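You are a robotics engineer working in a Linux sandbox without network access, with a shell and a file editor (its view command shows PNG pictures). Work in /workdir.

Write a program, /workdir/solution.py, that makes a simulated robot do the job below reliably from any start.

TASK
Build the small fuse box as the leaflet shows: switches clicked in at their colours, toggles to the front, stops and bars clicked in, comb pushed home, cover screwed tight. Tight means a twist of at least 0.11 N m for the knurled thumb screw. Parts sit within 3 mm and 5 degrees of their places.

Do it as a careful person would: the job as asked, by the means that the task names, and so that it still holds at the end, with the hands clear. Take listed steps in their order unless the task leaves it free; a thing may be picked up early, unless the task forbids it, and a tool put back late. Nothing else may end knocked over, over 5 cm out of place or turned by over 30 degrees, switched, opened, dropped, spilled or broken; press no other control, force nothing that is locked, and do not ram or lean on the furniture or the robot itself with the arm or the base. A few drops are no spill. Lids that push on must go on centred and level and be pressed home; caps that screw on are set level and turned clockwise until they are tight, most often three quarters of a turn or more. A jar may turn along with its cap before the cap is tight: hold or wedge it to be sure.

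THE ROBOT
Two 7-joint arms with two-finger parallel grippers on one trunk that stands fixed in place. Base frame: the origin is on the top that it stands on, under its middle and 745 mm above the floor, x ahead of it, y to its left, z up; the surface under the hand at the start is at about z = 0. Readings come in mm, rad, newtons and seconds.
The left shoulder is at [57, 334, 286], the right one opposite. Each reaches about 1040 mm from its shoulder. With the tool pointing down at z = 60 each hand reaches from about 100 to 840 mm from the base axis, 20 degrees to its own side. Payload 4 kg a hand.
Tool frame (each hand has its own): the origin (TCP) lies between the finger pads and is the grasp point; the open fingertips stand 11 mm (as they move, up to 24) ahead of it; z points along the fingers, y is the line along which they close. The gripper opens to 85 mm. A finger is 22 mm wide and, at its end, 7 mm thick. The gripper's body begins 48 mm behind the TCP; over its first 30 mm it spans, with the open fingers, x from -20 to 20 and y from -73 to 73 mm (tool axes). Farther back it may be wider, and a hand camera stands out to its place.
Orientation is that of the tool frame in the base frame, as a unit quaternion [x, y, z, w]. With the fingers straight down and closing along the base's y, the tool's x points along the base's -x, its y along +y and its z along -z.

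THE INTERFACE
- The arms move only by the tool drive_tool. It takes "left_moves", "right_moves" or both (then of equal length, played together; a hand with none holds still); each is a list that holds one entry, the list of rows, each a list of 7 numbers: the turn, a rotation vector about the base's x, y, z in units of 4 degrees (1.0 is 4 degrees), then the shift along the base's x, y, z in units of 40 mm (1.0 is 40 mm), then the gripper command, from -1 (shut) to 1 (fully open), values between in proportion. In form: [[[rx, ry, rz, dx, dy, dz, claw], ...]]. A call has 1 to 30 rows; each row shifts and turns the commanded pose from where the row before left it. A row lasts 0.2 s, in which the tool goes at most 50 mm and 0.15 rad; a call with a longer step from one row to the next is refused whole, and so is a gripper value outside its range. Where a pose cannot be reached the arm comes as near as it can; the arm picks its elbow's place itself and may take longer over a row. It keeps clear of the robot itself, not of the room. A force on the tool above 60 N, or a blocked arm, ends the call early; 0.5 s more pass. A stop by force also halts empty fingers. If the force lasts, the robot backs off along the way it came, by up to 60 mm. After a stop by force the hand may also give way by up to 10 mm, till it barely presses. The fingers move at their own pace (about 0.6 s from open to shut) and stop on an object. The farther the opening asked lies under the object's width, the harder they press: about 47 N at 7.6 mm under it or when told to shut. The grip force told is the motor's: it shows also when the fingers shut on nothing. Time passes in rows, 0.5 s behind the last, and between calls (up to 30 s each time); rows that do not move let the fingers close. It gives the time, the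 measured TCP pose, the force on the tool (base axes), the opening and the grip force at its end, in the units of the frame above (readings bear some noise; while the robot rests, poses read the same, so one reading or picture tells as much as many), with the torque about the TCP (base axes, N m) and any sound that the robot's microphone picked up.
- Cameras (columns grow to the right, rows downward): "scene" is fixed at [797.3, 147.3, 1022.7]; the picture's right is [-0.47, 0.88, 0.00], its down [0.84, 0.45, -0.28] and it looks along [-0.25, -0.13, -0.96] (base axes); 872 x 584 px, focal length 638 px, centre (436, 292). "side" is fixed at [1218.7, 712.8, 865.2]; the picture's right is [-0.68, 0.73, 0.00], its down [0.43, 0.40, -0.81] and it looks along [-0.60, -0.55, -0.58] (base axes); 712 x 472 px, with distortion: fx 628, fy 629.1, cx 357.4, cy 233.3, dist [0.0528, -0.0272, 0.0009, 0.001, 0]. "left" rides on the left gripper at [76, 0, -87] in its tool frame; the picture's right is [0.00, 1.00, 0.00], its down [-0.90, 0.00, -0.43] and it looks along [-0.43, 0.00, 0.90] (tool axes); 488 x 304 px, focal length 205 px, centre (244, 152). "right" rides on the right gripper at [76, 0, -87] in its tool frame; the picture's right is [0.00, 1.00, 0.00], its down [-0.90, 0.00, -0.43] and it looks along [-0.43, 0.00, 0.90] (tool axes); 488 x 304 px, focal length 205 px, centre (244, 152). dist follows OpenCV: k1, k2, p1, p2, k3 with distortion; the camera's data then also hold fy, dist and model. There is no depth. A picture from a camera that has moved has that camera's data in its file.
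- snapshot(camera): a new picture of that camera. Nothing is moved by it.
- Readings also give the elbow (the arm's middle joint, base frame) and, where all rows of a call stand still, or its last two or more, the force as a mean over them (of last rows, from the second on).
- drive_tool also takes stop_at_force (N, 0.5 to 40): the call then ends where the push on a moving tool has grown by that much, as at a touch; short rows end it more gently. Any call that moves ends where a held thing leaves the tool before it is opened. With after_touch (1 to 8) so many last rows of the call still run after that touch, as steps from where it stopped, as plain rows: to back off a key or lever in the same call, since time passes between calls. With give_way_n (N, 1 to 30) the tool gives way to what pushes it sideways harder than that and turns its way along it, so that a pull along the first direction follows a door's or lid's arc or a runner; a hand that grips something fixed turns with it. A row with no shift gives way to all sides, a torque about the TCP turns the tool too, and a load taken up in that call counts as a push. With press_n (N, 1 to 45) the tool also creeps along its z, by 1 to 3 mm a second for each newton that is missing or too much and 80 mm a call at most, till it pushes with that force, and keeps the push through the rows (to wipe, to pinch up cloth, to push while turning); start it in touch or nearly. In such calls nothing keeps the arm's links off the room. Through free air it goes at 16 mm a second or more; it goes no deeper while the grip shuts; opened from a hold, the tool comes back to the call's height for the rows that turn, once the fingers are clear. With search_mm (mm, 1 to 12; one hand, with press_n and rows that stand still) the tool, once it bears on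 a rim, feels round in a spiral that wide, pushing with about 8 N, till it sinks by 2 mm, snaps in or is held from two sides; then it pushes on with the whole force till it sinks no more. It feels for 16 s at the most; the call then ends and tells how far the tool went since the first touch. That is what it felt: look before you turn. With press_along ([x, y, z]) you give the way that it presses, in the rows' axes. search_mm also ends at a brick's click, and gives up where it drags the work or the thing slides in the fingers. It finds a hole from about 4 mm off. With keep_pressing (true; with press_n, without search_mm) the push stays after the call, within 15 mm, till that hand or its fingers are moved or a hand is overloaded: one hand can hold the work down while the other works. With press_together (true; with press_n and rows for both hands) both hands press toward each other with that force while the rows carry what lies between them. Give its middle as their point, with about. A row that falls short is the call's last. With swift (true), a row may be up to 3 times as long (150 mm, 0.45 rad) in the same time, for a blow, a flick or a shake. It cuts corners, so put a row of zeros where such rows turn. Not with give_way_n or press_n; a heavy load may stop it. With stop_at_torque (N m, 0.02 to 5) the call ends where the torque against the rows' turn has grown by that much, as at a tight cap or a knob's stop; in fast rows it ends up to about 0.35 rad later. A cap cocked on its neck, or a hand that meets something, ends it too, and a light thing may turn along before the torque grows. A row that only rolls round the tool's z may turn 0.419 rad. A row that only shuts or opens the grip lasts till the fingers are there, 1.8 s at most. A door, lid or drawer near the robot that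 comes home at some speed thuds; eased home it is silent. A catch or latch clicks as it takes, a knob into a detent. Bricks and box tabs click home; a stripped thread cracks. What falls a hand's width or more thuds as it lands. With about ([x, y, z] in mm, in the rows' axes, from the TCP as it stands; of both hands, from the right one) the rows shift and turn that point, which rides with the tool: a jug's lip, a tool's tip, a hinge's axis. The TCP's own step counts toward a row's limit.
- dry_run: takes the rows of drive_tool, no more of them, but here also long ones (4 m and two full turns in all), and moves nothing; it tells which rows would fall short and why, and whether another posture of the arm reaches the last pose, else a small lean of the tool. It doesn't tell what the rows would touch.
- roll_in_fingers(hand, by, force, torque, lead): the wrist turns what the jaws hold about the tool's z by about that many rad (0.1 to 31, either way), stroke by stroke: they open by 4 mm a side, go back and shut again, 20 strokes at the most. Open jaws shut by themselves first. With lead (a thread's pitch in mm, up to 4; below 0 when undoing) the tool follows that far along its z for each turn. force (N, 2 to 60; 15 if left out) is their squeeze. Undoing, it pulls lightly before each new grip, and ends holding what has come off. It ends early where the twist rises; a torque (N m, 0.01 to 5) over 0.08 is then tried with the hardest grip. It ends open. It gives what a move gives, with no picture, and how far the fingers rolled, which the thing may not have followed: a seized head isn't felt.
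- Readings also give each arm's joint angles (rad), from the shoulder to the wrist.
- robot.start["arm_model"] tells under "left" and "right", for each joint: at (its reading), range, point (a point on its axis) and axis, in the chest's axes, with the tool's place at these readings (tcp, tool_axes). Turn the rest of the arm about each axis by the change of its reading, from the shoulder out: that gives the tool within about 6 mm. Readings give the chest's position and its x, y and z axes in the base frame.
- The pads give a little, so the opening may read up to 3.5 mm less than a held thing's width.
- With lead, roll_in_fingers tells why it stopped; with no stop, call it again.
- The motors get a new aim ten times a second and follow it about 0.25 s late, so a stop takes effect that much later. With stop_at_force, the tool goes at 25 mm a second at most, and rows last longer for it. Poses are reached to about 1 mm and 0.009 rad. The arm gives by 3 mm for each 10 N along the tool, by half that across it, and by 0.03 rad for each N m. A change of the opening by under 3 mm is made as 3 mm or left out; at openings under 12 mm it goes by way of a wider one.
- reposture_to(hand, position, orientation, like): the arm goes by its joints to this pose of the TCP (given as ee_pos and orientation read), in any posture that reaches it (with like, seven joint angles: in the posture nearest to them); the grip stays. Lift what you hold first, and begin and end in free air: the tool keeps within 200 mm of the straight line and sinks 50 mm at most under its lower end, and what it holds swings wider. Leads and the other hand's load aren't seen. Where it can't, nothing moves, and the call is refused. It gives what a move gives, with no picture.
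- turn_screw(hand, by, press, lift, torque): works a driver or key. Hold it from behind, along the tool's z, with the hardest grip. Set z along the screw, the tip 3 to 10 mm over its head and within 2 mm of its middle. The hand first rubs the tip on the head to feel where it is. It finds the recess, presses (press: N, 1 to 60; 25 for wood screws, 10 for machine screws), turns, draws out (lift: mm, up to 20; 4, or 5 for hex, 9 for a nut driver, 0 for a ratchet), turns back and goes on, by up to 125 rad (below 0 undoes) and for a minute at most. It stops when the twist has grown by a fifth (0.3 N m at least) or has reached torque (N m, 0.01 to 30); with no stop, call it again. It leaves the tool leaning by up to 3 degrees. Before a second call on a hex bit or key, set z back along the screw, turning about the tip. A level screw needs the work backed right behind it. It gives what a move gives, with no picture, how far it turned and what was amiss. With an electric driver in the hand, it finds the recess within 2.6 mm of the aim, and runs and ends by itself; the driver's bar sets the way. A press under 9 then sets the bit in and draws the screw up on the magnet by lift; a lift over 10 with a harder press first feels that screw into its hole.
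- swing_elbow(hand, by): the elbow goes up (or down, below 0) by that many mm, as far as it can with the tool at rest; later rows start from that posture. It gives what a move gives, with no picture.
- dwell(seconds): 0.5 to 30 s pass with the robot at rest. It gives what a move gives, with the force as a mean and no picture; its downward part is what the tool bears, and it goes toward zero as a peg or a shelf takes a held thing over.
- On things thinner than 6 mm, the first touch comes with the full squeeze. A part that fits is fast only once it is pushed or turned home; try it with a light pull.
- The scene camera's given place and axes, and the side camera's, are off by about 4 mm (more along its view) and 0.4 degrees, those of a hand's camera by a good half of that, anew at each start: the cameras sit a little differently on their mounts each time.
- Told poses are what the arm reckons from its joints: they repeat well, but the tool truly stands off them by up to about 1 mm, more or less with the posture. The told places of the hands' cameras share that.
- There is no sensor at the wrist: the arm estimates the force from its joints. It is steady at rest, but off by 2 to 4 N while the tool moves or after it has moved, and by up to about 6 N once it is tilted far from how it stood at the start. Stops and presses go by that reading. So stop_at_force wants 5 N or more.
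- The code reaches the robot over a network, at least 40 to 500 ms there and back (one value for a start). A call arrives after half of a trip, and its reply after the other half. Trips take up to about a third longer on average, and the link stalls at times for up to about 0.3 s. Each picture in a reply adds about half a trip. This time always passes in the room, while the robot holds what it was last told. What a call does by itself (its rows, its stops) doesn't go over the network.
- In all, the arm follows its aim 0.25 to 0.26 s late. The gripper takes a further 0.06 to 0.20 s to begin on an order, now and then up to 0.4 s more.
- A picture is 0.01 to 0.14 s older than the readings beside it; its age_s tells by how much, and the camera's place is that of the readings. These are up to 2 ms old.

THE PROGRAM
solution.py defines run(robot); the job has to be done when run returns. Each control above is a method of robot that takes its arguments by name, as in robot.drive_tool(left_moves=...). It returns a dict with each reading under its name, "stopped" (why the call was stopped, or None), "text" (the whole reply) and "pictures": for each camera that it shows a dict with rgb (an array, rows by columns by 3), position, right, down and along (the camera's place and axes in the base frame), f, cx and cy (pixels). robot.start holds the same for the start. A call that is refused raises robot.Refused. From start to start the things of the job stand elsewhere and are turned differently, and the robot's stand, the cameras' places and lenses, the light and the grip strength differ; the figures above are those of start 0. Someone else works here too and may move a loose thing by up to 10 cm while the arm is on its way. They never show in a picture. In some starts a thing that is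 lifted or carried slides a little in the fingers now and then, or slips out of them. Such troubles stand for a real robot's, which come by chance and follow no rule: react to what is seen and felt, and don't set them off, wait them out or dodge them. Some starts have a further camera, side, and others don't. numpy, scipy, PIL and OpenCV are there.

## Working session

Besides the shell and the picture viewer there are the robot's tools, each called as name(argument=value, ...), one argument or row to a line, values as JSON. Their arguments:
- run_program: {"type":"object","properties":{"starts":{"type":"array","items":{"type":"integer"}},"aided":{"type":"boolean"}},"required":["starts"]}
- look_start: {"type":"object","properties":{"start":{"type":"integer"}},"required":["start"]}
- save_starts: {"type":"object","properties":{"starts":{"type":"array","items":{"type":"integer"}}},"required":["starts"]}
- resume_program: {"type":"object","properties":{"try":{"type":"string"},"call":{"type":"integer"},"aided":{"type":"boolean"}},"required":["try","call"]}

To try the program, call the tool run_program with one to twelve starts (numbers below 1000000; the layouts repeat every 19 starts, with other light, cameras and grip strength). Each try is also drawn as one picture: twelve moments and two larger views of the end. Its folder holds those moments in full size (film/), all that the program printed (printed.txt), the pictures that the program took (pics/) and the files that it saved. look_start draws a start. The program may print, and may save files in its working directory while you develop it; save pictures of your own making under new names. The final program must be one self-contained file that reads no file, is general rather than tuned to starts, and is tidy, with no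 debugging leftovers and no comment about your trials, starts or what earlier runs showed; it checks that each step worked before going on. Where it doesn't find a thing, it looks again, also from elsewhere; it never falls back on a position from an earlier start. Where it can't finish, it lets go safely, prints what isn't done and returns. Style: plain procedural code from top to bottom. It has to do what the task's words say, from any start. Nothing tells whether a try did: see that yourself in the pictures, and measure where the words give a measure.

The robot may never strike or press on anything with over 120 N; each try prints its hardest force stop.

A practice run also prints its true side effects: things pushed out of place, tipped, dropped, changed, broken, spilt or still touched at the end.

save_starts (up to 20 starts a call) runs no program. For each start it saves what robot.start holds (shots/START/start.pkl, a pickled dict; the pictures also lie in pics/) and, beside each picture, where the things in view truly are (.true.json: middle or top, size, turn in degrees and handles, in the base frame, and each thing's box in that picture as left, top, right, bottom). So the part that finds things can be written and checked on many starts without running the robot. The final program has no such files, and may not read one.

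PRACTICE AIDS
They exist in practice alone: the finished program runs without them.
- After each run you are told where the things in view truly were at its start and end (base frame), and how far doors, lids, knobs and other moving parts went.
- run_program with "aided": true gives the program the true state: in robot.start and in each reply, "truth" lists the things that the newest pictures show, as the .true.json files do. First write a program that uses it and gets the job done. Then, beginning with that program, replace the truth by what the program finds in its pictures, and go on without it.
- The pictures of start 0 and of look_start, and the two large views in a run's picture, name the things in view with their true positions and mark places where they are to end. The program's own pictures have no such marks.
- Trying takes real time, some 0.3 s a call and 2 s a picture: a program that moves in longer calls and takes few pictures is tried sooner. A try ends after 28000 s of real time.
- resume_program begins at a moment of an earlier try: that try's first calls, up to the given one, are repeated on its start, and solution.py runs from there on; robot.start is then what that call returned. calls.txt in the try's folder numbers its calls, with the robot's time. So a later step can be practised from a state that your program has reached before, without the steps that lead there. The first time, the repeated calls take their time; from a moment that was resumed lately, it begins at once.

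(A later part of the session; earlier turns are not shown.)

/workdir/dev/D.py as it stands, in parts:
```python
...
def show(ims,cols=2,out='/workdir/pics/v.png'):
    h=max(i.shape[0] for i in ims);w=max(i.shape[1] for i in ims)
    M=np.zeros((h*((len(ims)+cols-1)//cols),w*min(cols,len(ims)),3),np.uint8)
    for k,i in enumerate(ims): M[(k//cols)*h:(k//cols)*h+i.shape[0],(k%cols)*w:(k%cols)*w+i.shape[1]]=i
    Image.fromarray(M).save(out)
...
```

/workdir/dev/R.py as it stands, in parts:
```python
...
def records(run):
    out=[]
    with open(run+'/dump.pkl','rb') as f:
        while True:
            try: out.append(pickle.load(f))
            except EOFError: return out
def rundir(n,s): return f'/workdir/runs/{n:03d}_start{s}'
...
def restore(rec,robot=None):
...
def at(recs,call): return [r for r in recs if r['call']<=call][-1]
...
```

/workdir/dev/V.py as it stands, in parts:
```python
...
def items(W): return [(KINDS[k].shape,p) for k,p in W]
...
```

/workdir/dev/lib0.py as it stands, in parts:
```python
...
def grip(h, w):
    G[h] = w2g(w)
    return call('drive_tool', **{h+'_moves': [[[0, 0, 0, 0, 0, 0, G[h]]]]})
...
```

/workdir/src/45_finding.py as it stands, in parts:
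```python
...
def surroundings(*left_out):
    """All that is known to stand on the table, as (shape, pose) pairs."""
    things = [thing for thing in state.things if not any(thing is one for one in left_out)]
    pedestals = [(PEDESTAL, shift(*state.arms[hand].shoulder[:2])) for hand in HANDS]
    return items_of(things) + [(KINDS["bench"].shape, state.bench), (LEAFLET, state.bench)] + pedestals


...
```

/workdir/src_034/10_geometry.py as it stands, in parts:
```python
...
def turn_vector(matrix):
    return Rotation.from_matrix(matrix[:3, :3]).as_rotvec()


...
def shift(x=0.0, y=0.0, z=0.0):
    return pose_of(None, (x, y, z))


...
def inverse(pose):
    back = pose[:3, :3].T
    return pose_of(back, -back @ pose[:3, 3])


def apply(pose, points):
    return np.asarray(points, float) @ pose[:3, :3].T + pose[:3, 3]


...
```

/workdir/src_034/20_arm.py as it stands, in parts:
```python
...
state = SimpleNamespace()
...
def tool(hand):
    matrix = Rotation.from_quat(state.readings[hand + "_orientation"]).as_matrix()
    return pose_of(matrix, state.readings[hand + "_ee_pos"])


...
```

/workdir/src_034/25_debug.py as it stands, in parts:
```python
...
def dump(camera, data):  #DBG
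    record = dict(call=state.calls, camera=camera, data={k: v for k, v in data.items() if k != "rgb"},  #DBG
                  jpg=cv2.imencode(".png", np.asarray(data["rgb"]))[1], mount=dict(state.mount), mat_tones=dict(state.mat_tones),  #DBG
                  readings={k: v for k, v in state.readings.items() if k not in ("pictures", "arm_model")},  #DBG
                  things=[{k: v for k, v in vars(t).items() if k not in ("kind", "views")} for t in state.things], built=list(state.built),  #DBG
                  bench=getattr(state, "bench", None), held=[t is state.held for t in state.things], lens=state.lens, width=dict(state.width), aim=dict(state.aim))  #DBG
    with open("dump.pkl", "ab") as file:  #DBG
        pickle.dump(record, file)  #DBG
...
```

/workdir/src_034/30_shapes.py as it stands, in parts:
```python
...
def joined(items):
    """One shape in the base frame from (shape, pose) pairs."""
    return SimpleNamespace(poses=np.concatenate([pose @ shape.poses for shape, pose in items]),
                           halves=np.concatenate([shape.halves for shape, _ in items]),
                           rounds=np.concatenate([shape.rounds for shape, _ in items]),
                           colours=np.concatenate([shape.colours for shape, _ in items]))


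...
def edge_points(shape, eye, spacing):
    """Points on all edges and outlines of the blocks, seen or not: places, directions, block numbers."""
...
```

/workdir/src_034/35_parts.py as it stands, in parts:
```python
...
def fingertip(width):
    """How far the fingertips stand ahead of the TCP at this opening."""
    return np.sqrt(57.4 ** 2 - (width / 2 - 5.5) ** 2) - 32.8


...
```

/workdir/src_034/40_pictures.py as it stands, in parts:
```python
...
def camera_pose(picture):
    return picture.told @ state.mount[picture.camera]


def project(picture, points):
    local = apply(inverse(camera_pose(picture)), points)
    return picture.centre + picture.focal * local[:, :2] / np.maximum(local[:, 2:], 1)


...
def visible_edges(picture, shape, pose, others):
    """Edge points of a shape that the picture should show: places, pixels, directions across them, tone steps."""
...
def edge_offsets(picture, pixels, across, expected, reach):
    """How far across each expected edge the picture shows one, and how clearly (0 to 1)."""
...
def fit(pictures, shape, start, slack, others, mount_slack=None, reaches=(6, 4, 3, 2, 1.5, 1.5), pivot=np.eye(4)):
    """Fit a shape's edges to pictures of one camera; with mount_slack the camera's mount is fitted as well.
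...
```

```bash
cd /workdir/dev && cat D.py L.py | head -40; cat > t27.py <<'E'
from R import *
import sys
ims=[]
for run,s,c,x,z in eval(sys.argv[1]):
    p=restore(at(records(rundir(run,s)),c));t=state.held;here=tool(t.hand);pads=shift(z=fingertip(t.grip.width)-8)
    g=here@shift(x,0,z)@t.taken
    pose,sh=fit([p],t.kind.shape,g,[.3,.7,2,.25,.5,.3],surroundings(),None,(3,2,1.5,1.5),inverse(g)@here@pads)
    print((inverse(here)@pose@inverse(t.taken))[:3,3].round(1),sh)
    u,v=project(p,apply(pose,t.kind.middle)[None])[0].astype(int)
    S=3;im=cv2.resize(p.raw,None,fx=S,fy=S,interpolation=cv2.INTER_CUBIC);o=im.copy()
    pl,px,ac,ex=visible_edges(p,t.kind.shape,pose,surroundings());off,cl=edge_offsets(p,px,ac,ex,2)
    for q,f,k in zip(px,off,cl): cv2.circle(o,(int(q[0]*S),int(q[1]*S)),2,(0,255,0) if k>.15 and abs(f)<.9 else (255,255,0) if k>.15 else (255,0,0),-1)
    for k in ((im,o) if not ims else (o,)):
        ims.append((255*(k[:,(244-50)*S:(244+50)*S]/255.)**0.7).astype(np.uint8))
show(ims,4)
E
python t27.py "[(34,41,600,0,3),(34,41,600,-4,5),(34,41,600,4,0)]"
```

```text
"""offline helpers"""
from L import *
from PIL import Image
def loadpic(f):
    f=f.replace('.png','')
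    c=json.load(open(f+'.json'));c={k:(np.array(v) if isinstance(v,list) else v) for k,v in c.items()}
    c['rgb']=np.array(Image.open(f+'.png').convert('RGB'));c['file']=f;return c
def proj0(c,P):
    d=np.asarray(P)-c['position'];z=d@c['along']
    return np.stack([c['cx']+c['f']*(d@c['right'])/z,c['cy']+c['f']*(d@c['down'])/z],-1)
def ortho(c,T,ext,s=4,grid=10,gamma=1):
    """plane z=0 of frame T, ext=(x0,x1,y0,y1); image x right, y up"""
    xs=np.arange(ext[0],ext[1],1/s);ys=np.arange(ext[3],ext[2],-1/s)
    X,Y=np.meshgrid(xs,ys);uv=proj0(c,apply(T,np.stack([X,Y,0*X],-1))).astype(np.float32)-0.5
    im=cv2.remap(c['rgb'],uv[...,0],uv[...,1],cv2.INTER_CUBIC)
    im=(255*(im/255.)**gamma).astype(np.uint8)
    for x in range(int(np.ceil(ext[0]/grid))*grid,int(ext[1]),grid):
        u=int(round((x-ext[0])*s));im[::4,min(u,im.shape[1]-1)]=(0,255,255) if x%(5*grid) else (255,0,255)
        if x%(2*grid)==0: cv2.putText(im,str(x),(u+1,10),0,0.35,(255,0,0),1)
    for y in range(int(np.ceil(ext[2]/grid))*grid,int(ext[3]),grid):
        v=int(round((ext[3]-y)*s));im[min(v,im.shape[0]-1),::4]=(0,255,255) if y%(5*grid) else (255,0,255)
        if y%(2*grid)==0: cv2.putText(im,str(y),(0,v-1),0,0.35,(255,0,0),1)
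    return im
def show(ims,cols=2,out='/workdir/pics/v.png'):
    h=max(i.shape[0] for i in ims);w=max(i.shape[1] for i in ims)
    M=np.zeros((h*((len(ims)+cols-1)//cols),w*min(cols,len(ims)),3),np.uint8)
    for k,i in enumerate(ims): M[(k//cols)*h:(k//cols)*h+i.shape[0],(k%cols)*w:(k%cols)*w+i.shape[1]]=i
    Image.fromarray(M).save(out)
def pics(run,cam): return sorted(glob.glob(glob.glob(f'/workdir/runs/{run:03d}_*')[0]+f'/pics/*_{cam}.png'))
"""loads all src files into one namespace, with dev helpers"""
import glob,os,pickle,sys,json
for _f in sorted(glob.glob('/workdir/src/*.py')):
    exec(compile(open(_f).read(),_f,'exec'),globals())
np.set_printoptions(precision=2, suppress=True, linewidth=170)
def hp(yaw,tilt=0,p=(0,0,0),roll=0): return shift(*p)@about_z(yaw)@about_y(-tilt)@about_x(roll)@POINT_DOWN
def brief(h, tag=''):
    S=state.readings
    extra = [l[:200] for l in S['text'].split('\n') if not l.startswith(('left', 'right', 'chest', 'clock', 'truth'))]
    print(tag, f't={S["clock"]}', tool(h)[:3,3], 'err',tool(h)[:3,3]-state.aim[h][:3,3], 'F', force(h), 'T', S[h+'_ft_torque'], 'w', S[h+'_grip_width'], S[h+'_finger_force'], extra)
def dlook(h,target,dist,yaw,tilt,safe=170,roll=0):
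[0.2 0.6 3.1] 0.8217821782178217
[-4.   0.5  3.9] 0.5927835051546392
[4.  0.6 0. ] 0.553921568627451
```

View /workdir/pics/v.png

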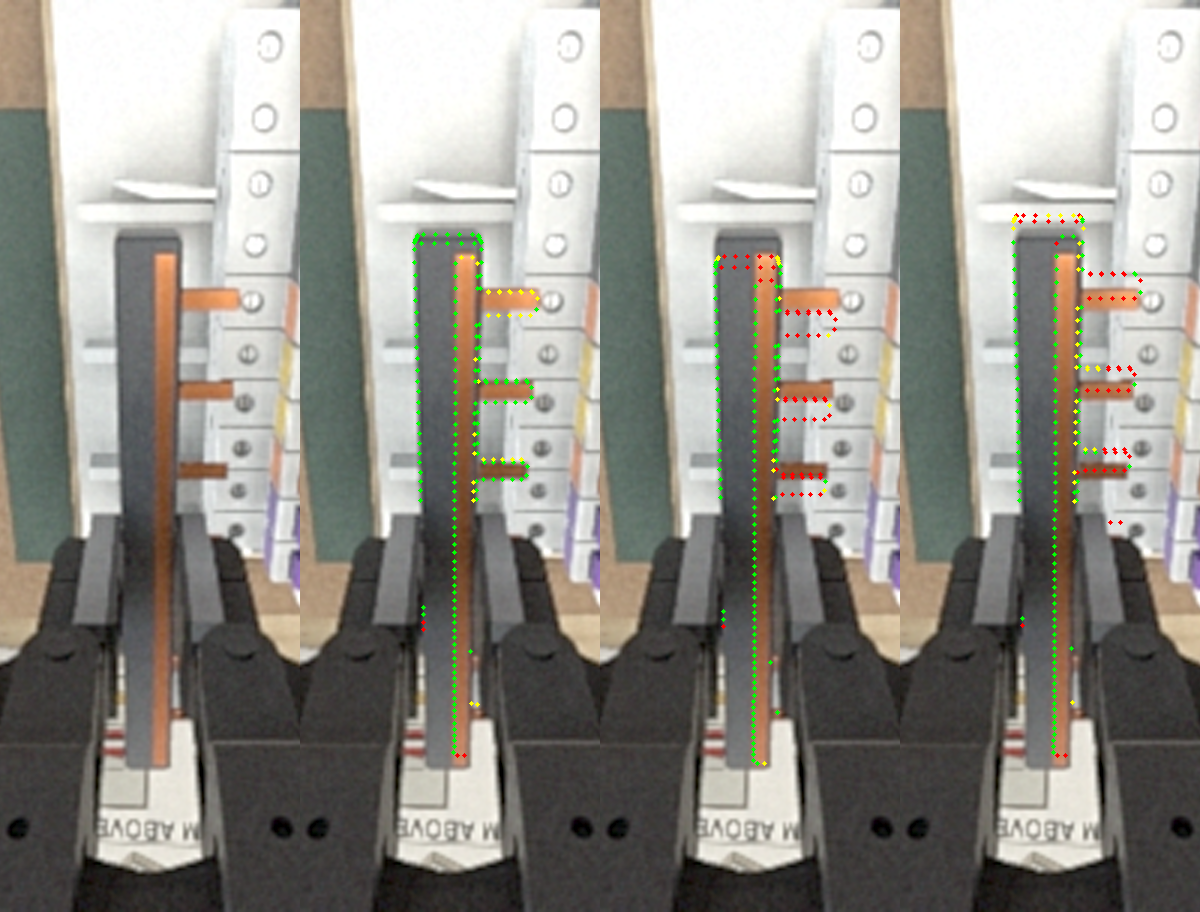

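```bash
cd /workdir/dev && python t25.py "[(34,41,[595,600,605,612,619,626])]"; sed -n 598,613p ../runs/034_start41/calls.txt | cut -c1-200
```

```text
41 595 tool x in kit [-0.  1.  0.] (np.float64(0.86), [-0.8, -0.7, 1.9], np.float64(-1.6)) (np.float64(0.86), [-0.9, -0.7, 1.9], np.float64(-1.6)) (np.float64(0.84), [-0.7, -0.7, 1.3], np.float64(-1.3)) (np.float64(0.81), [-1.1, -0.7, 3.6], np.float64(-0.2))
41 600 tool x in kit [-1.  0.  0.] (np.float64(0.84), [1.3, 0.6, 1.2], np.float64(0.0)) (np.float64(0.84), [0.8, 0.6, 2.2], np.float64(0.0)) (np.float64(0.83), [0.8, 0.6, 2.3], np.float64(0.1)) (np.float64(0.82), [1.5, 0.6, 0.6], np.float64(0.1))
41 605 tool x in kit [-1.  0. -0.] (np.float64(0.84), [0.3, 0.1, 1.9], np.float64(-1.5)) (np.float64(0.84), [0.3, 0.1, 1.8], np.float64(-1.4)) (np.float64(0.83), [0.5, 0.1, 1.3], np.float64(-1.1)) (np.float64(0.82), [0.1, 0.1, 2.6], np.float64(-0.9))
41 612 lying (np.float64(0.91), [-4.2, -20.9, 3.2], [-0.1, 3.3, -0.3]) (np.float64(0.91), [-4.3, -20.9, 3.1], [-0.1, 3.3, -0.3]) (np.float64(0.9), [-4.2, -20.9, 3.1], [-0.1, 3.3, -0.3])
41 619 lying (np.float64(0.83), [-4.4, -21.4, 3.6], [0.2, 3.7, -0.2]) (np.float64(0.82), [-4.7, -21.4, 3.5], [0.1, 2.9, 0.0]) (np.float64(0.72), [-3.5, -22.9, 0.1], [0.9, 1.4, 0.9])
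41 626 lying (np.float64(0.97), [-3.4, -11.1, 3.1], [0.2, 3.4, 0.4]) (np.float64(0.97), [-3.4, -11.1, 3.0], [0.2, 3.4, 0.4]) (np.float64(0.97), [-3.4, -11.1, 3.0], [0.2, 3.2, 0.4])
598 1133.7 s drive_tool
599 1134.7 s drive_tool
600 1135.1 s snapshot
601 1137.6 s drive_tool
602 1138.7 s drive_tool
603 1139.8 s drive_tool
604 1144.6 s drive_tool
605 1145.0 s snapshot
606 1146.9 s drive_tool
607 1148.0 s drive_tool
608 1149.0 s drive_tool
609 1150.5 s drive_tool
610 1152.2 s drive_tool
611 1155.5 s drive_tool
612 1155.9 s snapshot
613 1158.2 s drive_tool
```

```bash
cd /workdir/dev && cat > t28.py <<'E'
from R import *
import sys
ims=[]
recs=records(rundir(34,41))
for c in (595,600,605,612):
    p=restore(at(recs,c));S=3;im=cv2.resize(p.raw,None,fx=S,fy=S,interpolation=cv2.INTER_CUBIC)
    t=[t for t in state.things if t.name=='comb'][0]
    pose=tool(t.hand)@t.taken if state.held else t.pose
    pl=edge_points(joined([(t.kind.shape,pose)]),camera_pose(p)[:3,3],2)[0]
    for q in project(p,pl): cv2.circle(im,(int(q[0]*S),int(q[1]*S)),1,(0,255,0),-1)
    ims.append((255*(im[:,(244-50)*S:(244+50)*S]/255.)**0.7).astype(np.uint8))
    print(c,(inverse(state.base.pose)@tool(t.hand))[:3,3], (inverse(state.base.pose)@pose)[:3,3])
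show(ims,4)
E
python t28.py; ls ../runs/034_start41/ ../runs/034_start41/film
```

```text
595 [-80.4  335.29 145.22] [-74.73 334.66 112.48]
600 [ 26.33 -63.57 184.17] [ 26.99 -57.86 151.44]
605 [ 26.13 -63.8   84.92] [ 26.8  -58.2   52.17]
612 [ 26.81 -64.08 188.55] [ 27. -58.  37.]
../runs/034_start41/:
calls.txt
dump.pkl
film
film.png
log.txt
pics
printed.txt
solution.py

../runs/034_start41/film:
00_0s.png
01_79s.png
02_132s.png
03_212s.png
04_343s.png
05_541s.png
06_738s.png
07_1016s.png
08_1265s.png
09_1556s.png
10_1819s.png
11_2042s.png
```

View /workdir/pics/v.png

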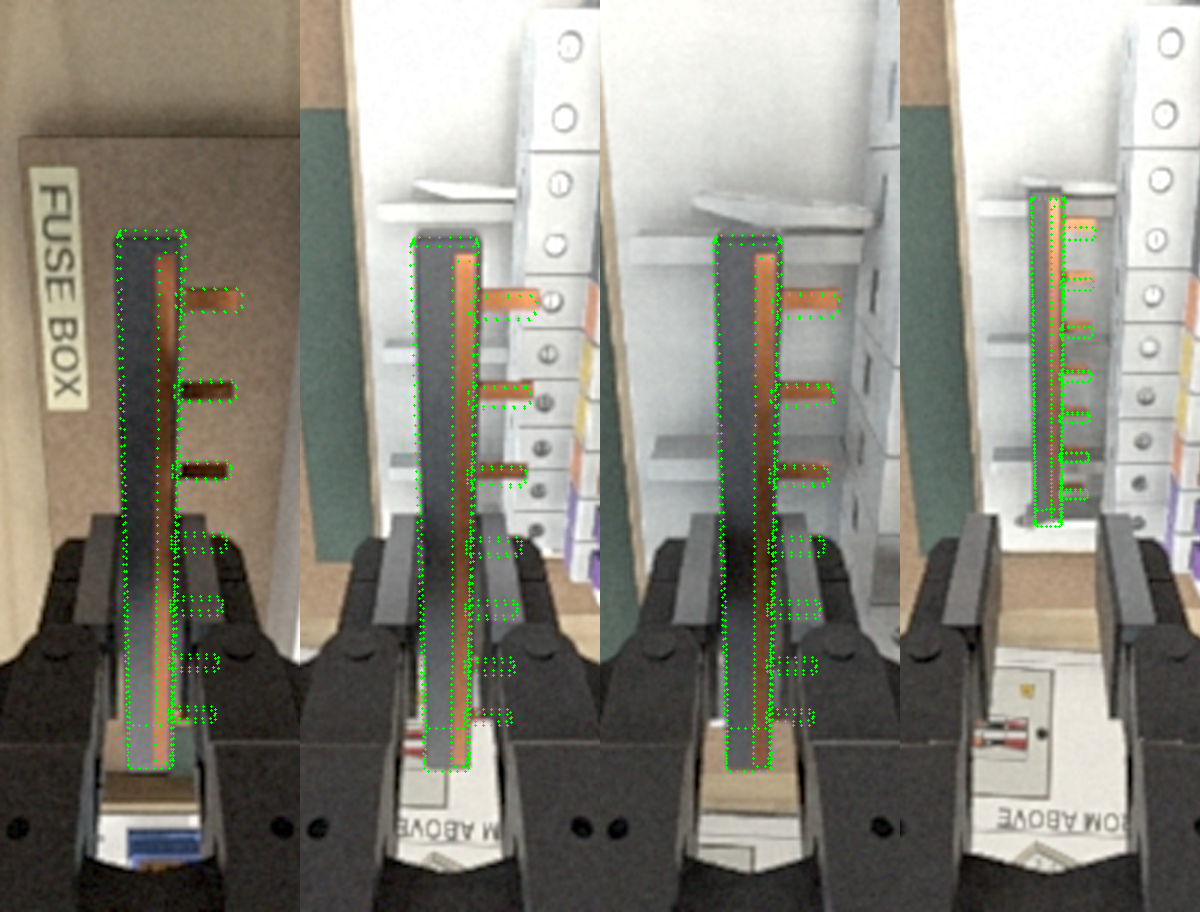

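```bash
cd /workdir/dev && cat > t29.py <<'E'
# candidates for all held records -> pickle
from R import *
import sys,re
L.log=lambda *a:None
out=[]
for run,s in eval(sys.argv[1]):
  for rec in records(rundir(run,s)):
    if not any(rec['held']) or rec['camera']=='scene': continue
    p=restore(rec);t=state.held;here=tool(t.hand);pads=shift(z=fingertip(t.grip.width)-8);others=surroundings()
    def fitted(x,z,slack):
        g=here@shift(x,0,z)@t.taken
        pose,sh=fit([p],t.kind.shape,g,slack,others,None,(3,2,1.5,1.5),inverse(g)@here@pads)
        ch=inverse(here@pads)@pose@inverse(t.taken)@pads
        return round(float(sh),2),*ch[:3,3].round(1).tolist(),round(float(np.degrees(turn_vector(ch))[1]),1)
    t0=time.process_time()
    base=fitted(0,0,[.6,.7,.6,.25,.4,.3])
    alts=[fitted(x,z,[2.5,.7,2.5,.25,1.5,.3]) for x in (-8,-4,0,4,8) for z in (-3,0,3,6,10)] if base[0]<0.8 else []
    out.append(dict(run=run,s=s,call=rec['call'],name=t.name,seats=t.grip.seats,z=here[2,3],down=-here[2,[0,2]],base=base,alts=alts,t=time.process_time()-t0))
pickle.dump(out,open(sys.argv[2],'wb'))
E
time (python t29.py "[(34,38),(34,41),(34,42),(34,44),(23,0),(23,1),(23,2),(23,3)]" /tmp/h1.pkl & python t29.py "[(34,47),(34,51),(34,54),(34,56),(24,8),(24,10),(24,11)]" /tmp/h2.pkl; wait)
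python - <<'E'
import pickle,collections,numpy as np
o=pickle.load(open('/tmp/h1.pkl','rb'))+pickle.load(open('/tmp/h2.pkl','rb'))
print(len(o),max(r['t'] for r in o))
by=collections.defaultdict(list)
for r in o: by[r['name'].split()[-1]].append(r['base'][0])
for k,v in by.items(): print(k,len(v),np.percentile(v,[2,10,25,50,90]).round(2))
for r in o:
    if r['alts']:
        b=max(r['alts'],key=lambda a:a[0]-0.005*np.hypot(a[1],a[3]))
        if b[0]>r['base'][0]+0.06 or r['base'][0]<0.55: print(r['run'],r['s'],r['call'],r['name'][:8],'S' if r['seats'] else '-',int(r['z']),r['base'],'->',b)
E
```

```text
Traceback (most recent call last):
  File "/workdir/dev/t29.py", line 7, in <module>
    for rec in records(rundir(run,s)):
               ~~~~~~~^^^^^^^^^^^^^^^
  File "/workdir/dev/R.py", line 6, in records
    with open(run+'/dump.pkl','rb') as f:
         ~~~~^^^^^^^^^^^^^^^^^^^^^^
FileNotFoundError: [Errno 2] No such file or directory: '/workdir/runs/023_start0/dump.pkl'

real	7m6.303s
user	13m30.318s
sys	0m0.643s
Traceback (most recent call last):
  File "<stdin>", line 2, in <module>
FileNotFoundError: [Errno 2] No such file or directory: '/tmp/h1.pkl'
```

```bash
cd /workdir/dev && ls ../runs/*/dump.pkl | tr '\n' ' '; cat > t30.py <<'E'
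import pickle,collections,numpy as np,sys
o=sum([pickle.load(open(f,'rb')) for f in sys.argv[1:]],[])
print(len(o),max(r['t'] for r in o))
by=collections.defaultdict(list)
for r in o: by[r['name'].split()[-1]].append(r['base'][0])
for k,v in by.items(): print(k,len(v),np.percentile(v,[2,10,25,50,90]).round(2))
for r in o:
    if r['alts']:
        b=max(r['alts'],key=lambda a:a[0]-0.005*np.hypot(a[1],a[3]))
        if b[0]>r['base'][0]+0.1 or r['base'][0]<0.55: print(r['run'],r['s'],r['call'],r['name'][:8],'S' if r['seats'] else '-',int(r['z']),*r['base'],'->',*b)
E
python t30.py /tmp/h2.pkl; (python t29.py "[(34,38),(34,41)]" /tmp/h1.pkl > /dev/null 2>&1 & python t29.py "[(34,42),(34,44)]" /tmp/h3.pkl >/dev/null 2>&1 &) 
```

```text
../runs/024_start0/dump.pkl ../runs/024_start1/dump.pkl ../runs/024_start10/dump.pkl ../runs/024_start11/dump.pkl ../runs/024_start2/dump.pkl ../runs/024_start8/dump.pkl ../runs/027_start8/dump.pkl ../runs/031_start2/dump.pkl ../runs/034_start38/dump.pkl ../runs/034_start41/dump.pkl ../runs/034_start42/dump.pkl ../runs/034_start44/dump.pkl ../runs/034_start47/dump.pkl ../runs/034_start51/dump.pkl ../runs/034_start54/dump.pkl ../runs/034_start56/dump.pkl 360 7.275101538999991
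switch 169 [0.57 0.62 0.68 0.77 0.85]
stop 62 [0.   0.   0.55 0.71 0.92]
bar 52 [0.68 0.72 0.75 0.83 0.9 ]
comb 21 [0.69 0.74 0.75 0.79 0.83]
cover 27 [0.62 0.67 0.68 0.72 0.75]
screw 29 [0.27 0.43 0.59 0.67 0.86]
34 47 417 end stop S 188 0.79 -0.6 -0.5 -0.2 -0.1 -> 0.98 -1.2 -0.7 0.2 -1.1
34 47 422 end stop S 85 0.0 -0.0 0.0 0.0 -0.0 -> 0.3 -7.3 0.0 -2.5 -0.0
34 47 647 screw S 133 0.54 0.4 -0.4 0.3 -0.0 -> 0.7 -1.8 -0.4 3.5 -0.3
34 47 841 screw S 161 0.64 0.1 -0.4 0.1 0.0 -> 0.76 -1.1 -0.6 1.9 -0.1
34 47 851 screw S 134 0.57 -0.4 -0.3 -0.2 -0.0 -> 0.76 -2.8 -0.6 2.8 -0.4
34 51 199 yellow s S 113 0.59 -0.6 -0.3 0.1 -0.0 -> 0.71 -1.9 -0.3 1.2 0.2
34 51 351 purple s S 114 0.67 -0.7 -0.4 0.0 -0.0 -> 0.82 -1.7 -0.2 1.5 0.2
34 51 384 end stop S 189 0.55 -0.3 0.3 -0.1 -0.1 -> 0.84 -9.3 -0.0 2.0 0.1
34 51 389 end stop S 203 0.71 0.0 0.3 0.5 -0.2 -> 0.95 -0.7 0.5 1.7 -0.6
34 51 394 end stop S 191 0.55 -0.4 0.1 -0.2 -0.1 -> 0.82 -7.9 -0.0 0.1 -0.0
34 51 428 end stop - 154 0.0 -0.0 0.0 -0.0 -0.0 -> 0.91 0.2 0.4 5.0 -1.2
34 51 472 end stop S 162 0.64 0.1 -0.2 0.2 -0.1 -> 0.75 1.7 0.2 -2.2 -1.5
34 51 477 end stop S 188 0.46 -0.2 0.3 -0.0 -0.1 -> 0.9 -9.5 -0.0 1.9 0.1
34 51 485 end stop S 189 0.55 -0.3 0.4 -0.1 -0.0 -> 0.82 -7.7 -0.0 0.2 -0.0
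34 51 518 end stop - 152 0.7 -0.3 -0.1 0.1 -0.0 -> 0.82 -1.8 -0.3 1.7 -0.2
34 51 544 end stop S 188 0.77 -0.7 -0.2 -0.2 -0.2 -> 0.92 -3.2 -0.3 2.8 0.1
34 51 549 end stop S 83 0.36 -0.6 -0.1 -0.4 0.0 -> 0.51 -3.5 0.1 2.7 0.0
34 51 577 end stop S 188 0.47 -0.1 0.1 0.1 -0.0 -> 0.68 -1.1 0.3 2.5 -1.3
34 51 582 end stop S 85 0.3 -0.3 0.2 -0.2 -0.0 -> 0.34 -0.7 0.3 -0.5 0.2
34 51 644 green ba S 185 0.67 0.0 0.6 0.0 -0.0 -> 0.84 -1.1 0.4 4.1 -0.3
34 51 692 comb S 93 0.72 -0.6 0.2 -0.2 -0.0 -> 0.85 -1.7 0.3 1.9 -1.0
34 51 792 screw S 160 0.65 -0.2 0.4 -0.1 0.0 -> 0.87 -1.9 0.7 2.2 -0.1
34 51 797 screw S 228 0.33 -0.1 0.1 -0.1 0.0 -> 0.53 -7.6 -0.1 -2.7 0.0
34 51 802 screw S 134 0.52 -0.4 0.0 -0.2 -0.0 -> 0.7 -5.9 0.1 8.9 -0.1
34 51 992 screw S 161 0.67 0.0 0.5 0.1 0.0 -> 0.85 -1.4 0.6 2.0 0.1
34 51 997 screw S 228 0.59 -0.2 0.0 -0.1 -0.0 -> 0.7 -4.1 0.3 4.6 -0.3
34 51 1000 screw S 133 0.3 -0.4 -0.3 -0.3 0.0 -> 0.74 -3.7 0.3 2.4 -0.2
34 54 348 end stop S 163 0.76 -0.3 -0.3 0.1 -0.2 -> 0.9 -1.7 -0.3 2.4 -0.6
34 54 353 end stop S 189 0.61 -0.2 0.2 0.1 -0.1 -> 0.77 -0.7 0.3 0.7 -1.2
34 54 358 end stop S 88 0.38 -0.2 0.2 -0.1 -0.1 -> 0.49 -1.1 0.1 -0.7 0.4
34 54 394 end stop S 86 0.0 0.0 -0.0 -0.0 0.0 -> 0.21 -7.9 -0.0 0.1 -0.0
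34 56 134 orange s S 193 0.65 -0.3 0.2 0.2 -0.4 -> 0.79 0.2 0.2 -0.1 -1.1
34 56 139 orange s S 220 0.67 -0.1 -0.0 0.4 -0.5 -> 0.79 0.1 -0.0 0.7 -1.0
34 56 355 end stop S 85 0.0 -0.0 -0.0 -0.0 0.0 -> 0.33 -7.3 -0.0 -2.4 -0.0
34 56 421 end stop S 86 0.0 -0.0 0.0 -0.0 -0.0 -> 0.25 -8.4 -0.0 -3.4 0.0
34 56 487 green ba - 141 0.72 -0.4 -0.1 0.1 -0.2 -> 0.93 -1.2 -0.1 0.9 -1.8
34 56 490 green ba - 141 0.77 -0.2 -0.3 0.3 -0.2 -> 0.89 -0.4 -0.3 0.6 -2.0
34 56 661 screw S 136 0.45 0.6 0.1 0.4 -0.0 -> 0.84 3.1 0.3 -1.9 -0.0
24 8 94 dark swi S 219 0.67 -0.0 1.0 -0.3 -0.2 -> 0.78 0.4 0.9 -0.9 -0.7
24 8 272 purple s S 193 0.77 -0.0 0.2 0.4 -0.2 -> 0.88 -0.4 0.2 1.3 -0.2
24 8 353 end stop S 86 0.0 -0.0 0.0 -0.0 -0.0 -> 0.35 -7.9 0.0 0.1 -0.0
24 8 390 end stop S 163 0.74 -0.2 0.6 0.2 -0.1 -> 0.97 -1.8 0.8 1.8 -0.9
24 8 395 end stop S 188 0.6 -0.7 -0.1 -0.3 -0.2 -> 0.89 -1.7 -0.2 0.7 -1.5
24 8 400 end stop S 85 0.39 -0.7 0.1 -0.5 -0.0 -> 0.59 -3.0 -0.1 -0.1 0.6
24 10 348 end stop S 163 0.77 -0.5 0.1 0.1 -0.3 -> 1.0 0.2 0.1 -0.9 -1.8
24 10 353 end stop S 190 0.66 -0.5 -0.0 -0.2 -0.1 -> 0.94 -2.1 0.3 1.8 -0.7
24 10 357 end stop S 86 0.0 -0.0 -0.0 0.0 -0.0 -> 0.25 -7.8 -0.0 -2.8 -0.0
24 10 653 screw S 152 0.24 -0.1 -0.1 -0.1 -0.0 -> 0.85 -1.2 0.5 -0.8 0.6
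24 11 169 yellow s S 115 0.7 -0.7 0.1 0.1 -0.1 -> 0.86 -1.8 0.4 1.8 0.1
24 11 202 yellow s S 218 0.58 -0.4 -0.2 0.1 -0.2 -> 0.74 -0.6 -0.1 0.2 -1.0
24 11 236 orange s S 219 0.28 -1.0 0.0 -0.1 -0.2 -> 0.71 -1.2 -0.0 9.6 -0.8
24 11 241 orange s S 124 0.17 -0.5 0.1 -0.1 -0.0 -> 0.83 -0.8 -0.2 10.3 -0.9
24 11 356 end stop S 87 0.0 -0.0 -0.0 0.0 -0.0 -> 0.44 -4.1 -0.0 -0.1 0.0
24 11 392 end stop S 190 0.57 -0.0 0.0 0.0 -0.1 -> 0.91 -0.2 0.1 0.8 -1.0
24 11 397 end stop S 86 0.0 -0.0 -0.0 -0.0 0.0 -> 0.53 -7.1 -0.0 -2.2 -0.1
24 11 436 blue bar S 83 0.75 0.2 0.4 0.1 -0.0 -> 0.86 -5.0 0.4 4.3 0.4
24 11 473 green ba S 82 0.68 0.4 0.1 0.2 0.0 -> 0.8 0.6 0.0 0.1 0.2
24 11 513 comb S 93 0.78 0.1 0.9 0.3 -0.1 -> 0.9 -0.2 0.8 2.1 -0.5
```

```bash
cd /workdir/dev && cat > t28.py <<'E'
from R import *
import sys
ims=[];cache_={}
for run,s,c in eval(sys.argv[1]):
    if (run,s) not in cache_: cache_={(run,s):records(rundir(run,s))}
    p=restore(at(cache_[run,s],c));S=3;im=cv2.resize(p.raw,None,fx=S,fy=S,interpolation=cv2.INTER_CUBIC)
    t=state.held;pose=tool(t.hand)@t.taken
    pl=edge_points(joined([(t.kind.shape,pose)]),camera_pose(p)[:3,3],2)[0]
    for q in project(p,pl): cv2.circle(im,(int(q[0]*S),int(q[1]*S)),1,(0,255,0),-1)
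    im=(255*(im[120*S:260*S,(244-60)*S:(244+60)*S]/255.)**0.6).astype(np.uint8);cv2.putText(im,f'{s}:{c}',(3,15),0,0.5,(255,0,0),1);ims.append(im)
show(ims,4)
E
python t28.py "[(34,51,c) for c in (379,384,389,394,472,477,485,544)]"; sed -n '/^\[378 /,/^\[410 /p;/^\[470 /,/^\[500 /p' ../runs/034_start51/log.txt | grep -v "tumbled\|spot\|rests" | cut -c1-150 | head -40
```

```text
[470 805]   gripped 48.10 F [-1.5,0.2,1.7] err [0.5,0.2,0.8]
[472 808]   hold [0.,-0.2,0.3] [-0.,-0.1,0.] share 0.64 [64,38,14,15,20,12,11] w 48.10
[477 816]   swung? 0.68 0.53 0.70 0.63 0.68
[477 816]   hold [6.8,0.1,16.9] [-0.,-32.7,0.] share 0.70 [40,24,13,17,14,17,15] w 48.10
[477 816]   base [0.5,-0.3,-0.] [0.1,0.2,-0.] share 0.80
[480 821]   hold [0.,0.6,0.3] [-0.,0.1,0.] share 0.91 [91,78,71,48,34,29,30] w 48.10
[480 821]   base [1.1,0.1,-0.2] [-0.,0.1,0.1] share 0.84
[485 829]   swung? 0.62 0.72 0.71 0.70 0.20
[485 829]   hold [5.4,0.2,19.1] [-0.,-25.6,0.] share 0.72 [54,25,20,16,19,16,16] w 48.10
[485 829]   base [-1.1,-0.1,-0.] [0.,-0.2,-0.1] share 0.80
[485 829] put down at [454.,143.,26.] -90.03 z row [-0.,-0.,1.] tool z [-0.,38.9,-81.2]
[490 842]   hold [-1.4,0.7,2.] [-0.,-0.,0.] share 0.73 [66,73,48,41,38,25,15] w 48.10
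[493 852] plan left cost 0.16 grip 48 True tool [454.9,129.2,162.5] 89.97 lean 0.08
[497 856] plan left cost 4.49 grip 48 False tool [453.,113.2,148.9] 83.11 lean 38.01
[502 866] plan left cost 4.26 grip 48 False tool [452.7,114.1,148.9] 83.59 lean 38.00
[507 879]   near [0.4,0.2,-0.1] 0.14 share 0.88 wide 64
[512 885]   gripped 48.10 F [0.1,0.8,0.6] err [-0.5,0.1,0.3]
[514 888]   hold [0.1,0.6,0.7] [-0.1,0.,0.1] share 0.96 [95,91,58,46,41,32,27] w 48.10
[514 888] put down at [403.,191.,26.] 89.97 z row [0.,0.,1.] tool z [0.,70.9,-55.4]
[514 888] REFUSED 0.00 1.00
[518 904]   swung? 0.90 0.72 0.86 0.42 0.89
[518 904]   hold [-0.8,-0.2,1.1] [0.,-1.4,-0.] share 0.90 [51,18,14,23,17,17,15] w 48.10
[521 916] plan left cost 0.29 grip 48 True tool [403.3,184.9,162.5] -90.03 lean 0.08
[526 922] plan left cost 0.02 grip 48 True tool [403.4,182.2,162.5] -89.72 lean 0.08
[532 931]   near [-0.,0.,-0.] 0.05 share 0.88 wide 64
[537 937]   gripped 48.10 F [-1.2,-0.6,1.2] err [-0.5,0.3,0.2]
[539 940]   hold [-0.,0.1,0.3] [0.,-0.1,-0.] share 0.94 [93,63,16,16,14,13,12] w 48.10
[544 948]   hold [-0.1,-0.,-0.7] [0.,-0.1,-0.] share 0.67 [66,12,12,26,12,13,14] w 48.10
[544 948]   base [-0.2,0.1,0.] [-0.1,-0.,0.1] share 0.78
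[549 957]   base [-0.1,0.4,0.4] [0.,0.,0.] share 0.69
[549 957]   lined up [-0.1,0.3,0.4] 0.04
[551 960]   down [-0.2,-0.,2.1] [-0.5,0.2,2.8]
[553 961]   * drive_tool None ['snap'] 
[553 962]   push -75.0:3 -74.8:10 -73.7:17 ['snap'] [-3.4,4.2,16.9]
[557 967]   base [0.1,-0.6,-0.2] [-0.,0.,-0.] share 0.82
[557 967]   sits [0.2,-0.2,-0.] 0.09 share 0.79
[557 967] ===== end stop cpu 95.46 MB 196
[557 967] plan left cost 0.50 grip 48 True tool [456.2,315.1,162.5] 0.54 lean 0.08
[562 979] plan left cost 0.01 grip 48 True tool [456.7,314.7,162.5] 0.07 lean 0.08
[567 987]   near [0.2,0.1,-0.1] 0.05 share 0.80 wide 64
```

View /workdir/pics/v.png

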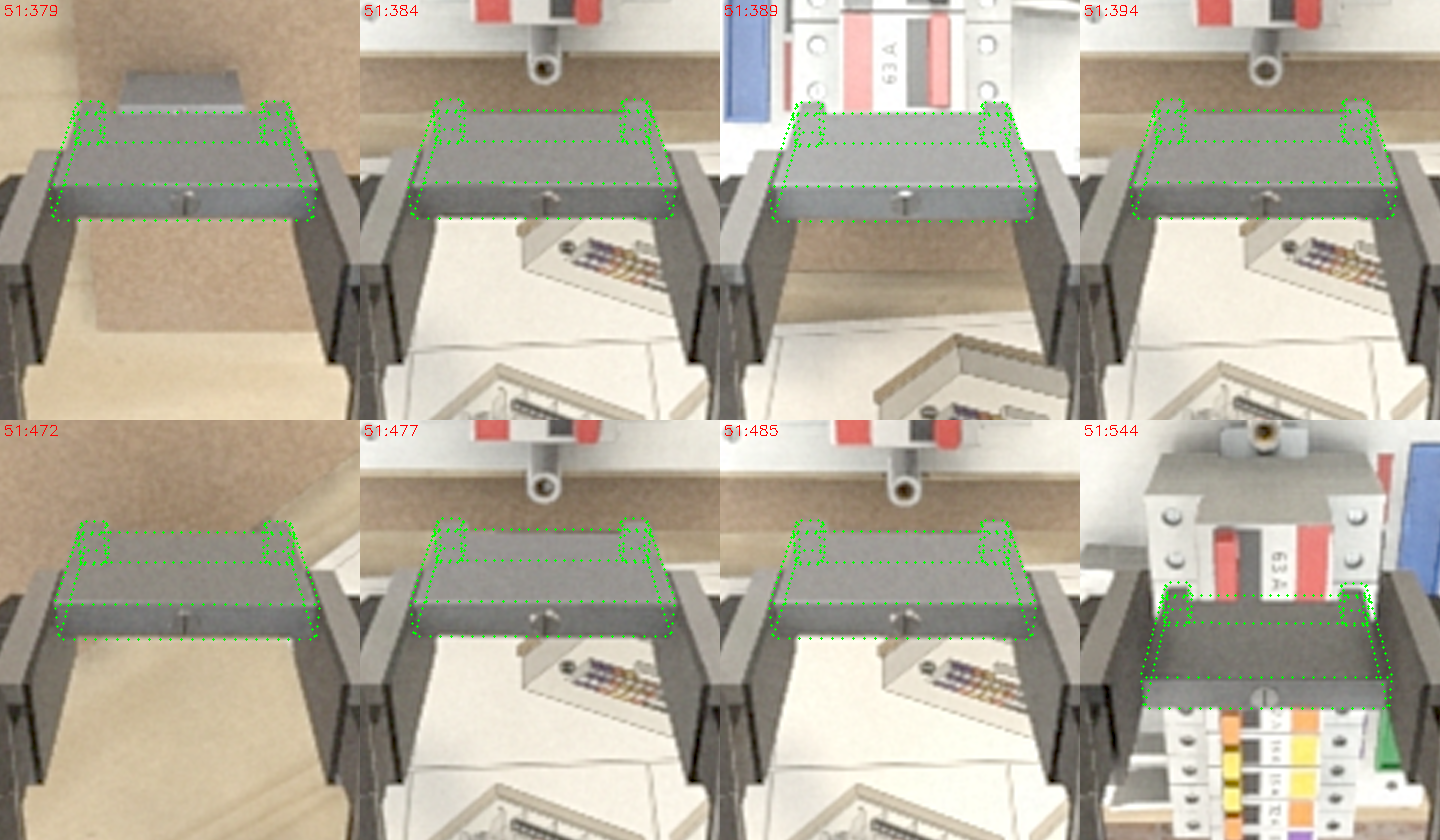

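```bash
cd /workdir/dev && grep -n "hold" ../runs/034_start42/log.txt | tail -12 | cut -c1-130; python t30.py /tmp/h1.pkl /tmp/h3.pkl | grep -v "end stop S 8"
```

```text
274:[655 1106] survey: missing ['holder']
280:[673 1141]   hold [0.4,-0.2,-0.5] [-0.,-0.1,-0.1] share 0.71 [70,33,17,17,19,18,18] w 60.00
282:[676 1150]   hold [1.3,-0.2,-0.1] [0.1,0.4,-0.2] share 0.69 [45,25,22,15,16,15,19] w 60.00
297:[707 1194]   hold [-0.,0.,0.] [-0.,0.,-0.] share 0.83 [82,11,19,4,10,16,13] w 22.00
299:[712 1199]   hold [0.1,-0.,9.1] [0.,0.,0.] share 0.71 [2,24,37,55,31,6,12] w 21.20
367:[903 1409]   hold [0.,-0.1,9.] [0.,-0.,0.] share 0.63 [4,20,34,47,13,8,12] w 21.20
435:[1098 1623]   hold [0.,-0.1,9.] [0.,-0.,0.] share 0.72 [2,18,33,56,17,13,10] w 21.20
504:[1294 1841]   hold [18.1,0.2,8.5] [0.,-60.2,0.] share 0.68 [9,11,23,52,13,12,10] w 21.20
511:[1312 1870]   hold [0.1,0.1,0.6] [-0.,0.,0.] share 0.73 [72,68,4,2,4,4,2] w 21.20
512:[1317 1875]   hold [0.1,-0.,0.6] [-0.,0.,-0.] share 0.70 [70,71,2,9,8,4,2] w 21.20
591:[1556 2206]   hold [-1.8,-0.,2.2] [0.,0.,-0.] share 0.93 [83,93,64,62,66,60,58] w 21.20
592:[1561 2215]   hold [-0.2,0.6,-1.5] [-0.,0.,0.] share 0.82 [81,31,31,16,25,10,15] w 21.20Traceback (most recent call last):
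  File "/workdir/dev/t30.py", line 2, in <module>
    o=sum([pickle.load(open(f,'rb')) for f in sys.argv[1:]],[])
                       ~~~~^^^^^^^^
FileNotFoundError: [Errno 2] No such file or directory: '/tmp/h1.pkl'
```

```bash
cd /workdir/dev && sed -i 's/im\[120\*S:260\*S,(244-60)\*S:(244+60)\*S\]/im[130*S:240*S,(244-50)*S:(244+50)*S]/' t28.py && python t28.py "[(34,42,c) for c in (707,712,903,1294)]+[(34,51,c) for c in (428,644,797,1000)]+[(24,10,653),(24,11,236),(34,56,661),(34,47,647)]"; sed -n '297,304p;500,506p' ../runs/034_start42/log.txt | cut -c1-130
```

```text
[707 1194]   hold [-0.,0.,0.] [-0.,0.,-0.] share 0.83 [82,11,19,4,10,16,13] w 22.00
[712 1199]   swung? 0.31 0.65 0.42 0.48 0.39
[712 1199]   hold [0.1,-0.,9.1] [0.,0.,0.] share 0.71 [2,24,37,55,31,6,12] w 21.20
[712 1199]   base [0.4,-0.6,-0.2] [-0.1,-0.1,0.1] share 0.82
[717 1207]   base [0.,-0.3,0.] [-0.,-0.,0.] share 0.72
[717 1207]   lined up [-0.4,0.,-0.] 0.03
[721 1211]   feel 0.00 0.00 [-0.4,-0.2,2.3] [-0.3,-0.1,1.]
[722 1212]   felt in [0.3,0.2,-4.] [-0.7,0.1,3.6]
[1284 1827]   felt in [-0.3,-0.5,-4.3] [0.,0.9,2.5]
[1286 1830]   thread False [1.4,-0.5,-4.3] pulled [0.6,-0.1,4.1] [1.,-0.4,0.9]
[1289 1834] put down at [515.,127.,22.] -179.95 z row [0.,-0.,1.] tool z [-0.,0.,-90.]
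[1294 1841]   swung? 0.07 0.57 0.32 0.68 0.31
[1294 1841]   hold [18.1,0.2,8.5] [0.,-60.2,0.] share 0.68 [9,11,23,52,13,12,10] w 21.20
[1297 1852] plan right cost 0.43 grip 22 True tool [515.,130.2,161.3] -90.00 lean 0.08
[1301 1854]   rests [0 0 1]:0.93/1.30 [0 1 0]:0.33/0.69 [ 0  0 -1]:0.67/1.09
```

View /workdir/pics/v.png

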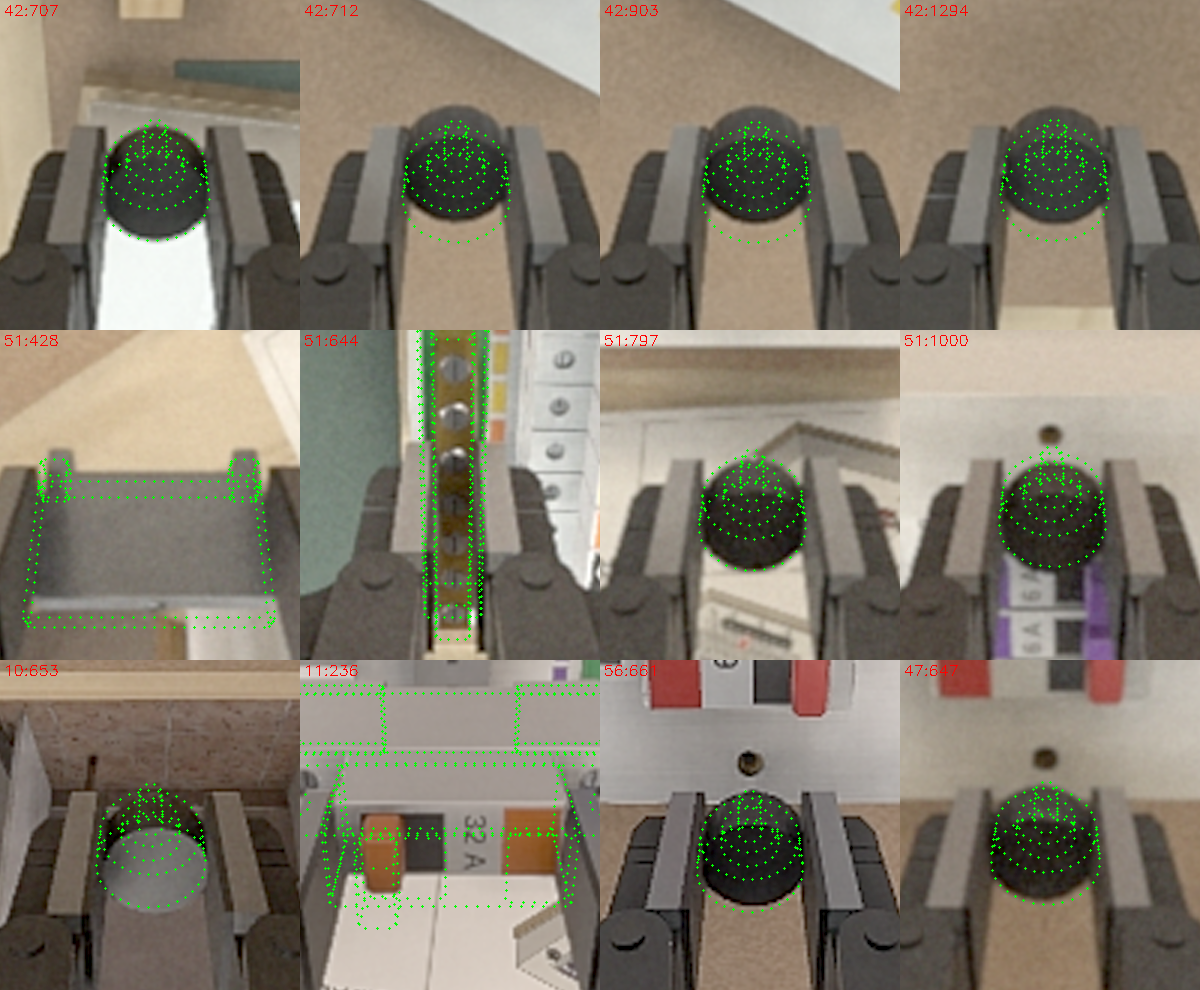

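```bash
cd /workdir/runs && for d in 022_* 023_* 024_* 034_*; do [ -f $d/log.txt ] && grep -B4 "DROPPED" $d/log.txt | grep -v "tumbled\|spot\|rests\|^--" | cut -c1-125 | sed "s/^/${d#0}: /"; done | head -70; cd ../dev; python t30.py /tmp/h1.pkl /tmp/h3.pkl | grep -v "end stop S 8" | awk '{ if ($(NF-3)^2+$(NF-1)^2>9) print }'
```

```text
24_start1: [399 601]   near [-0.3,-0.3,-0.] 0.22 share 0.82 wide 64
24_start1: [404 606]   gripped 47.90 F [1.4,0.,1.2] err [-0.3,-0.4,-0.3]
24_start1: [406 609]   hold [-0.1,0.1,-0.2] [-0.,-0.1,0.] share 1.00 [100,22,20,32,16,16,13] w 47.90
24_start1: [407 609]   * reposture_to stopped (left hand): the held thing left the tool; the commanded pose is now the measured  ['thud'
24_start1: [407 615] DROPPED end stop [432.5,39.7,159.7] kit [19.5,-109.9,148.7] ['thud']
34_start42: [638 1072] plan right cost 0.70 grip 59.50 True tool [442.5,-400.1,195.4] 179.92 lean 0.09
34_start42: [644 1080]   near [-0.3,0.4,-0.] 0.10 share 0.82 wide 75.50
34_start42: [649 1086]   gripped 60.00 F [0.3,1.6,-0.3] err [-0.,-0.1,-0.2]
34_start42: [650 1086]   * drive_tool stopped in row 9 (right hand): the held thing left the tool; the commanded pose is now the [] 
34_start42: [650 1089] DROPPED cover [407.,-400.2,115.9] kit [309.3,-59.4,104.7] []
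34_start51: [46 109]   near [-0.1,-0.,-0.2] 0.16 share 0.92 wide 61
34_start51: [50 115]   gripped 44.80 F [-1.5,0.2,2.] err [-1.1,-0.5,-0.]
34_start51: [52 118]   hold [-0.3,-0.4,1.2] [-0.,-0.2,-0.] share 0.84 [80,83,26,20,16,16,17] w 44.80
34_start51: [53 118]   * reposture_to stopped (left hand): the held thing left the tool; the commanded pose is now the measured  ['thud']
34_start51: [53 121] DROPPED red switch [469.9,144.9,163.2] kit [6.,244.5,152.3] ['thud']
34_start51: [394 632]   base [-0.9,-0.3,0.1] [-0.,-0.2,-0.1] share 0.81
34_start51: [394 632] put down at [403.,191.,26.] 89.97 z row [0.,0.,1.] tool z [0.,55.6,-70.8]
34_start51: [398 646]   hold [-1.7,0.7,2.8] [-0.,0.,0.] share 1.00 [81,100,75,46,30,34,30] w 48.10
34_start51: [399 646]   * drive_tool stopped in row 3 (left hand): the held thing left the tool; the commanded pose is now the  [] 
34_start51: [399 652] DROPPED end stop [403.6,186.9,39.] kit [-62.,286.6,27.7] []
34_start51: [436 744] plan right cost 0.01 grip 48 True tool [359.9,134.1,162.5] -44.77 lean 0.08
34_start51: [442 752]   near [-0.4,0.1,-0.] 0.02 share 0.91 wide 64
34_start51: [447 760]   gripped 48.10 F [-1.2,-0.1,1.2] err [-0.4,0.7,0.5]
34_start51: [448 760]   * drive_tool stopped in row 11 (right hand): the held thing left the tool; the commanded pose is now th ['thud'] 
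34_start51: [448 763] DROPPED end stop [353.3,140.6,140.3] kit [-110.8,239.6,129.5] ['thud']Traceback (most recent call last):
  File "/workdir/dev/t30.py", line 2, in <module>
    o=sum([pickle.load(open(f,'rb')) for f in sys.argv[1:]],[])
                       ~~~~^^^^^^^^
FileNotFoundError: [Errno 2] No such file or directory: '/tmp/h1.pkl'
```

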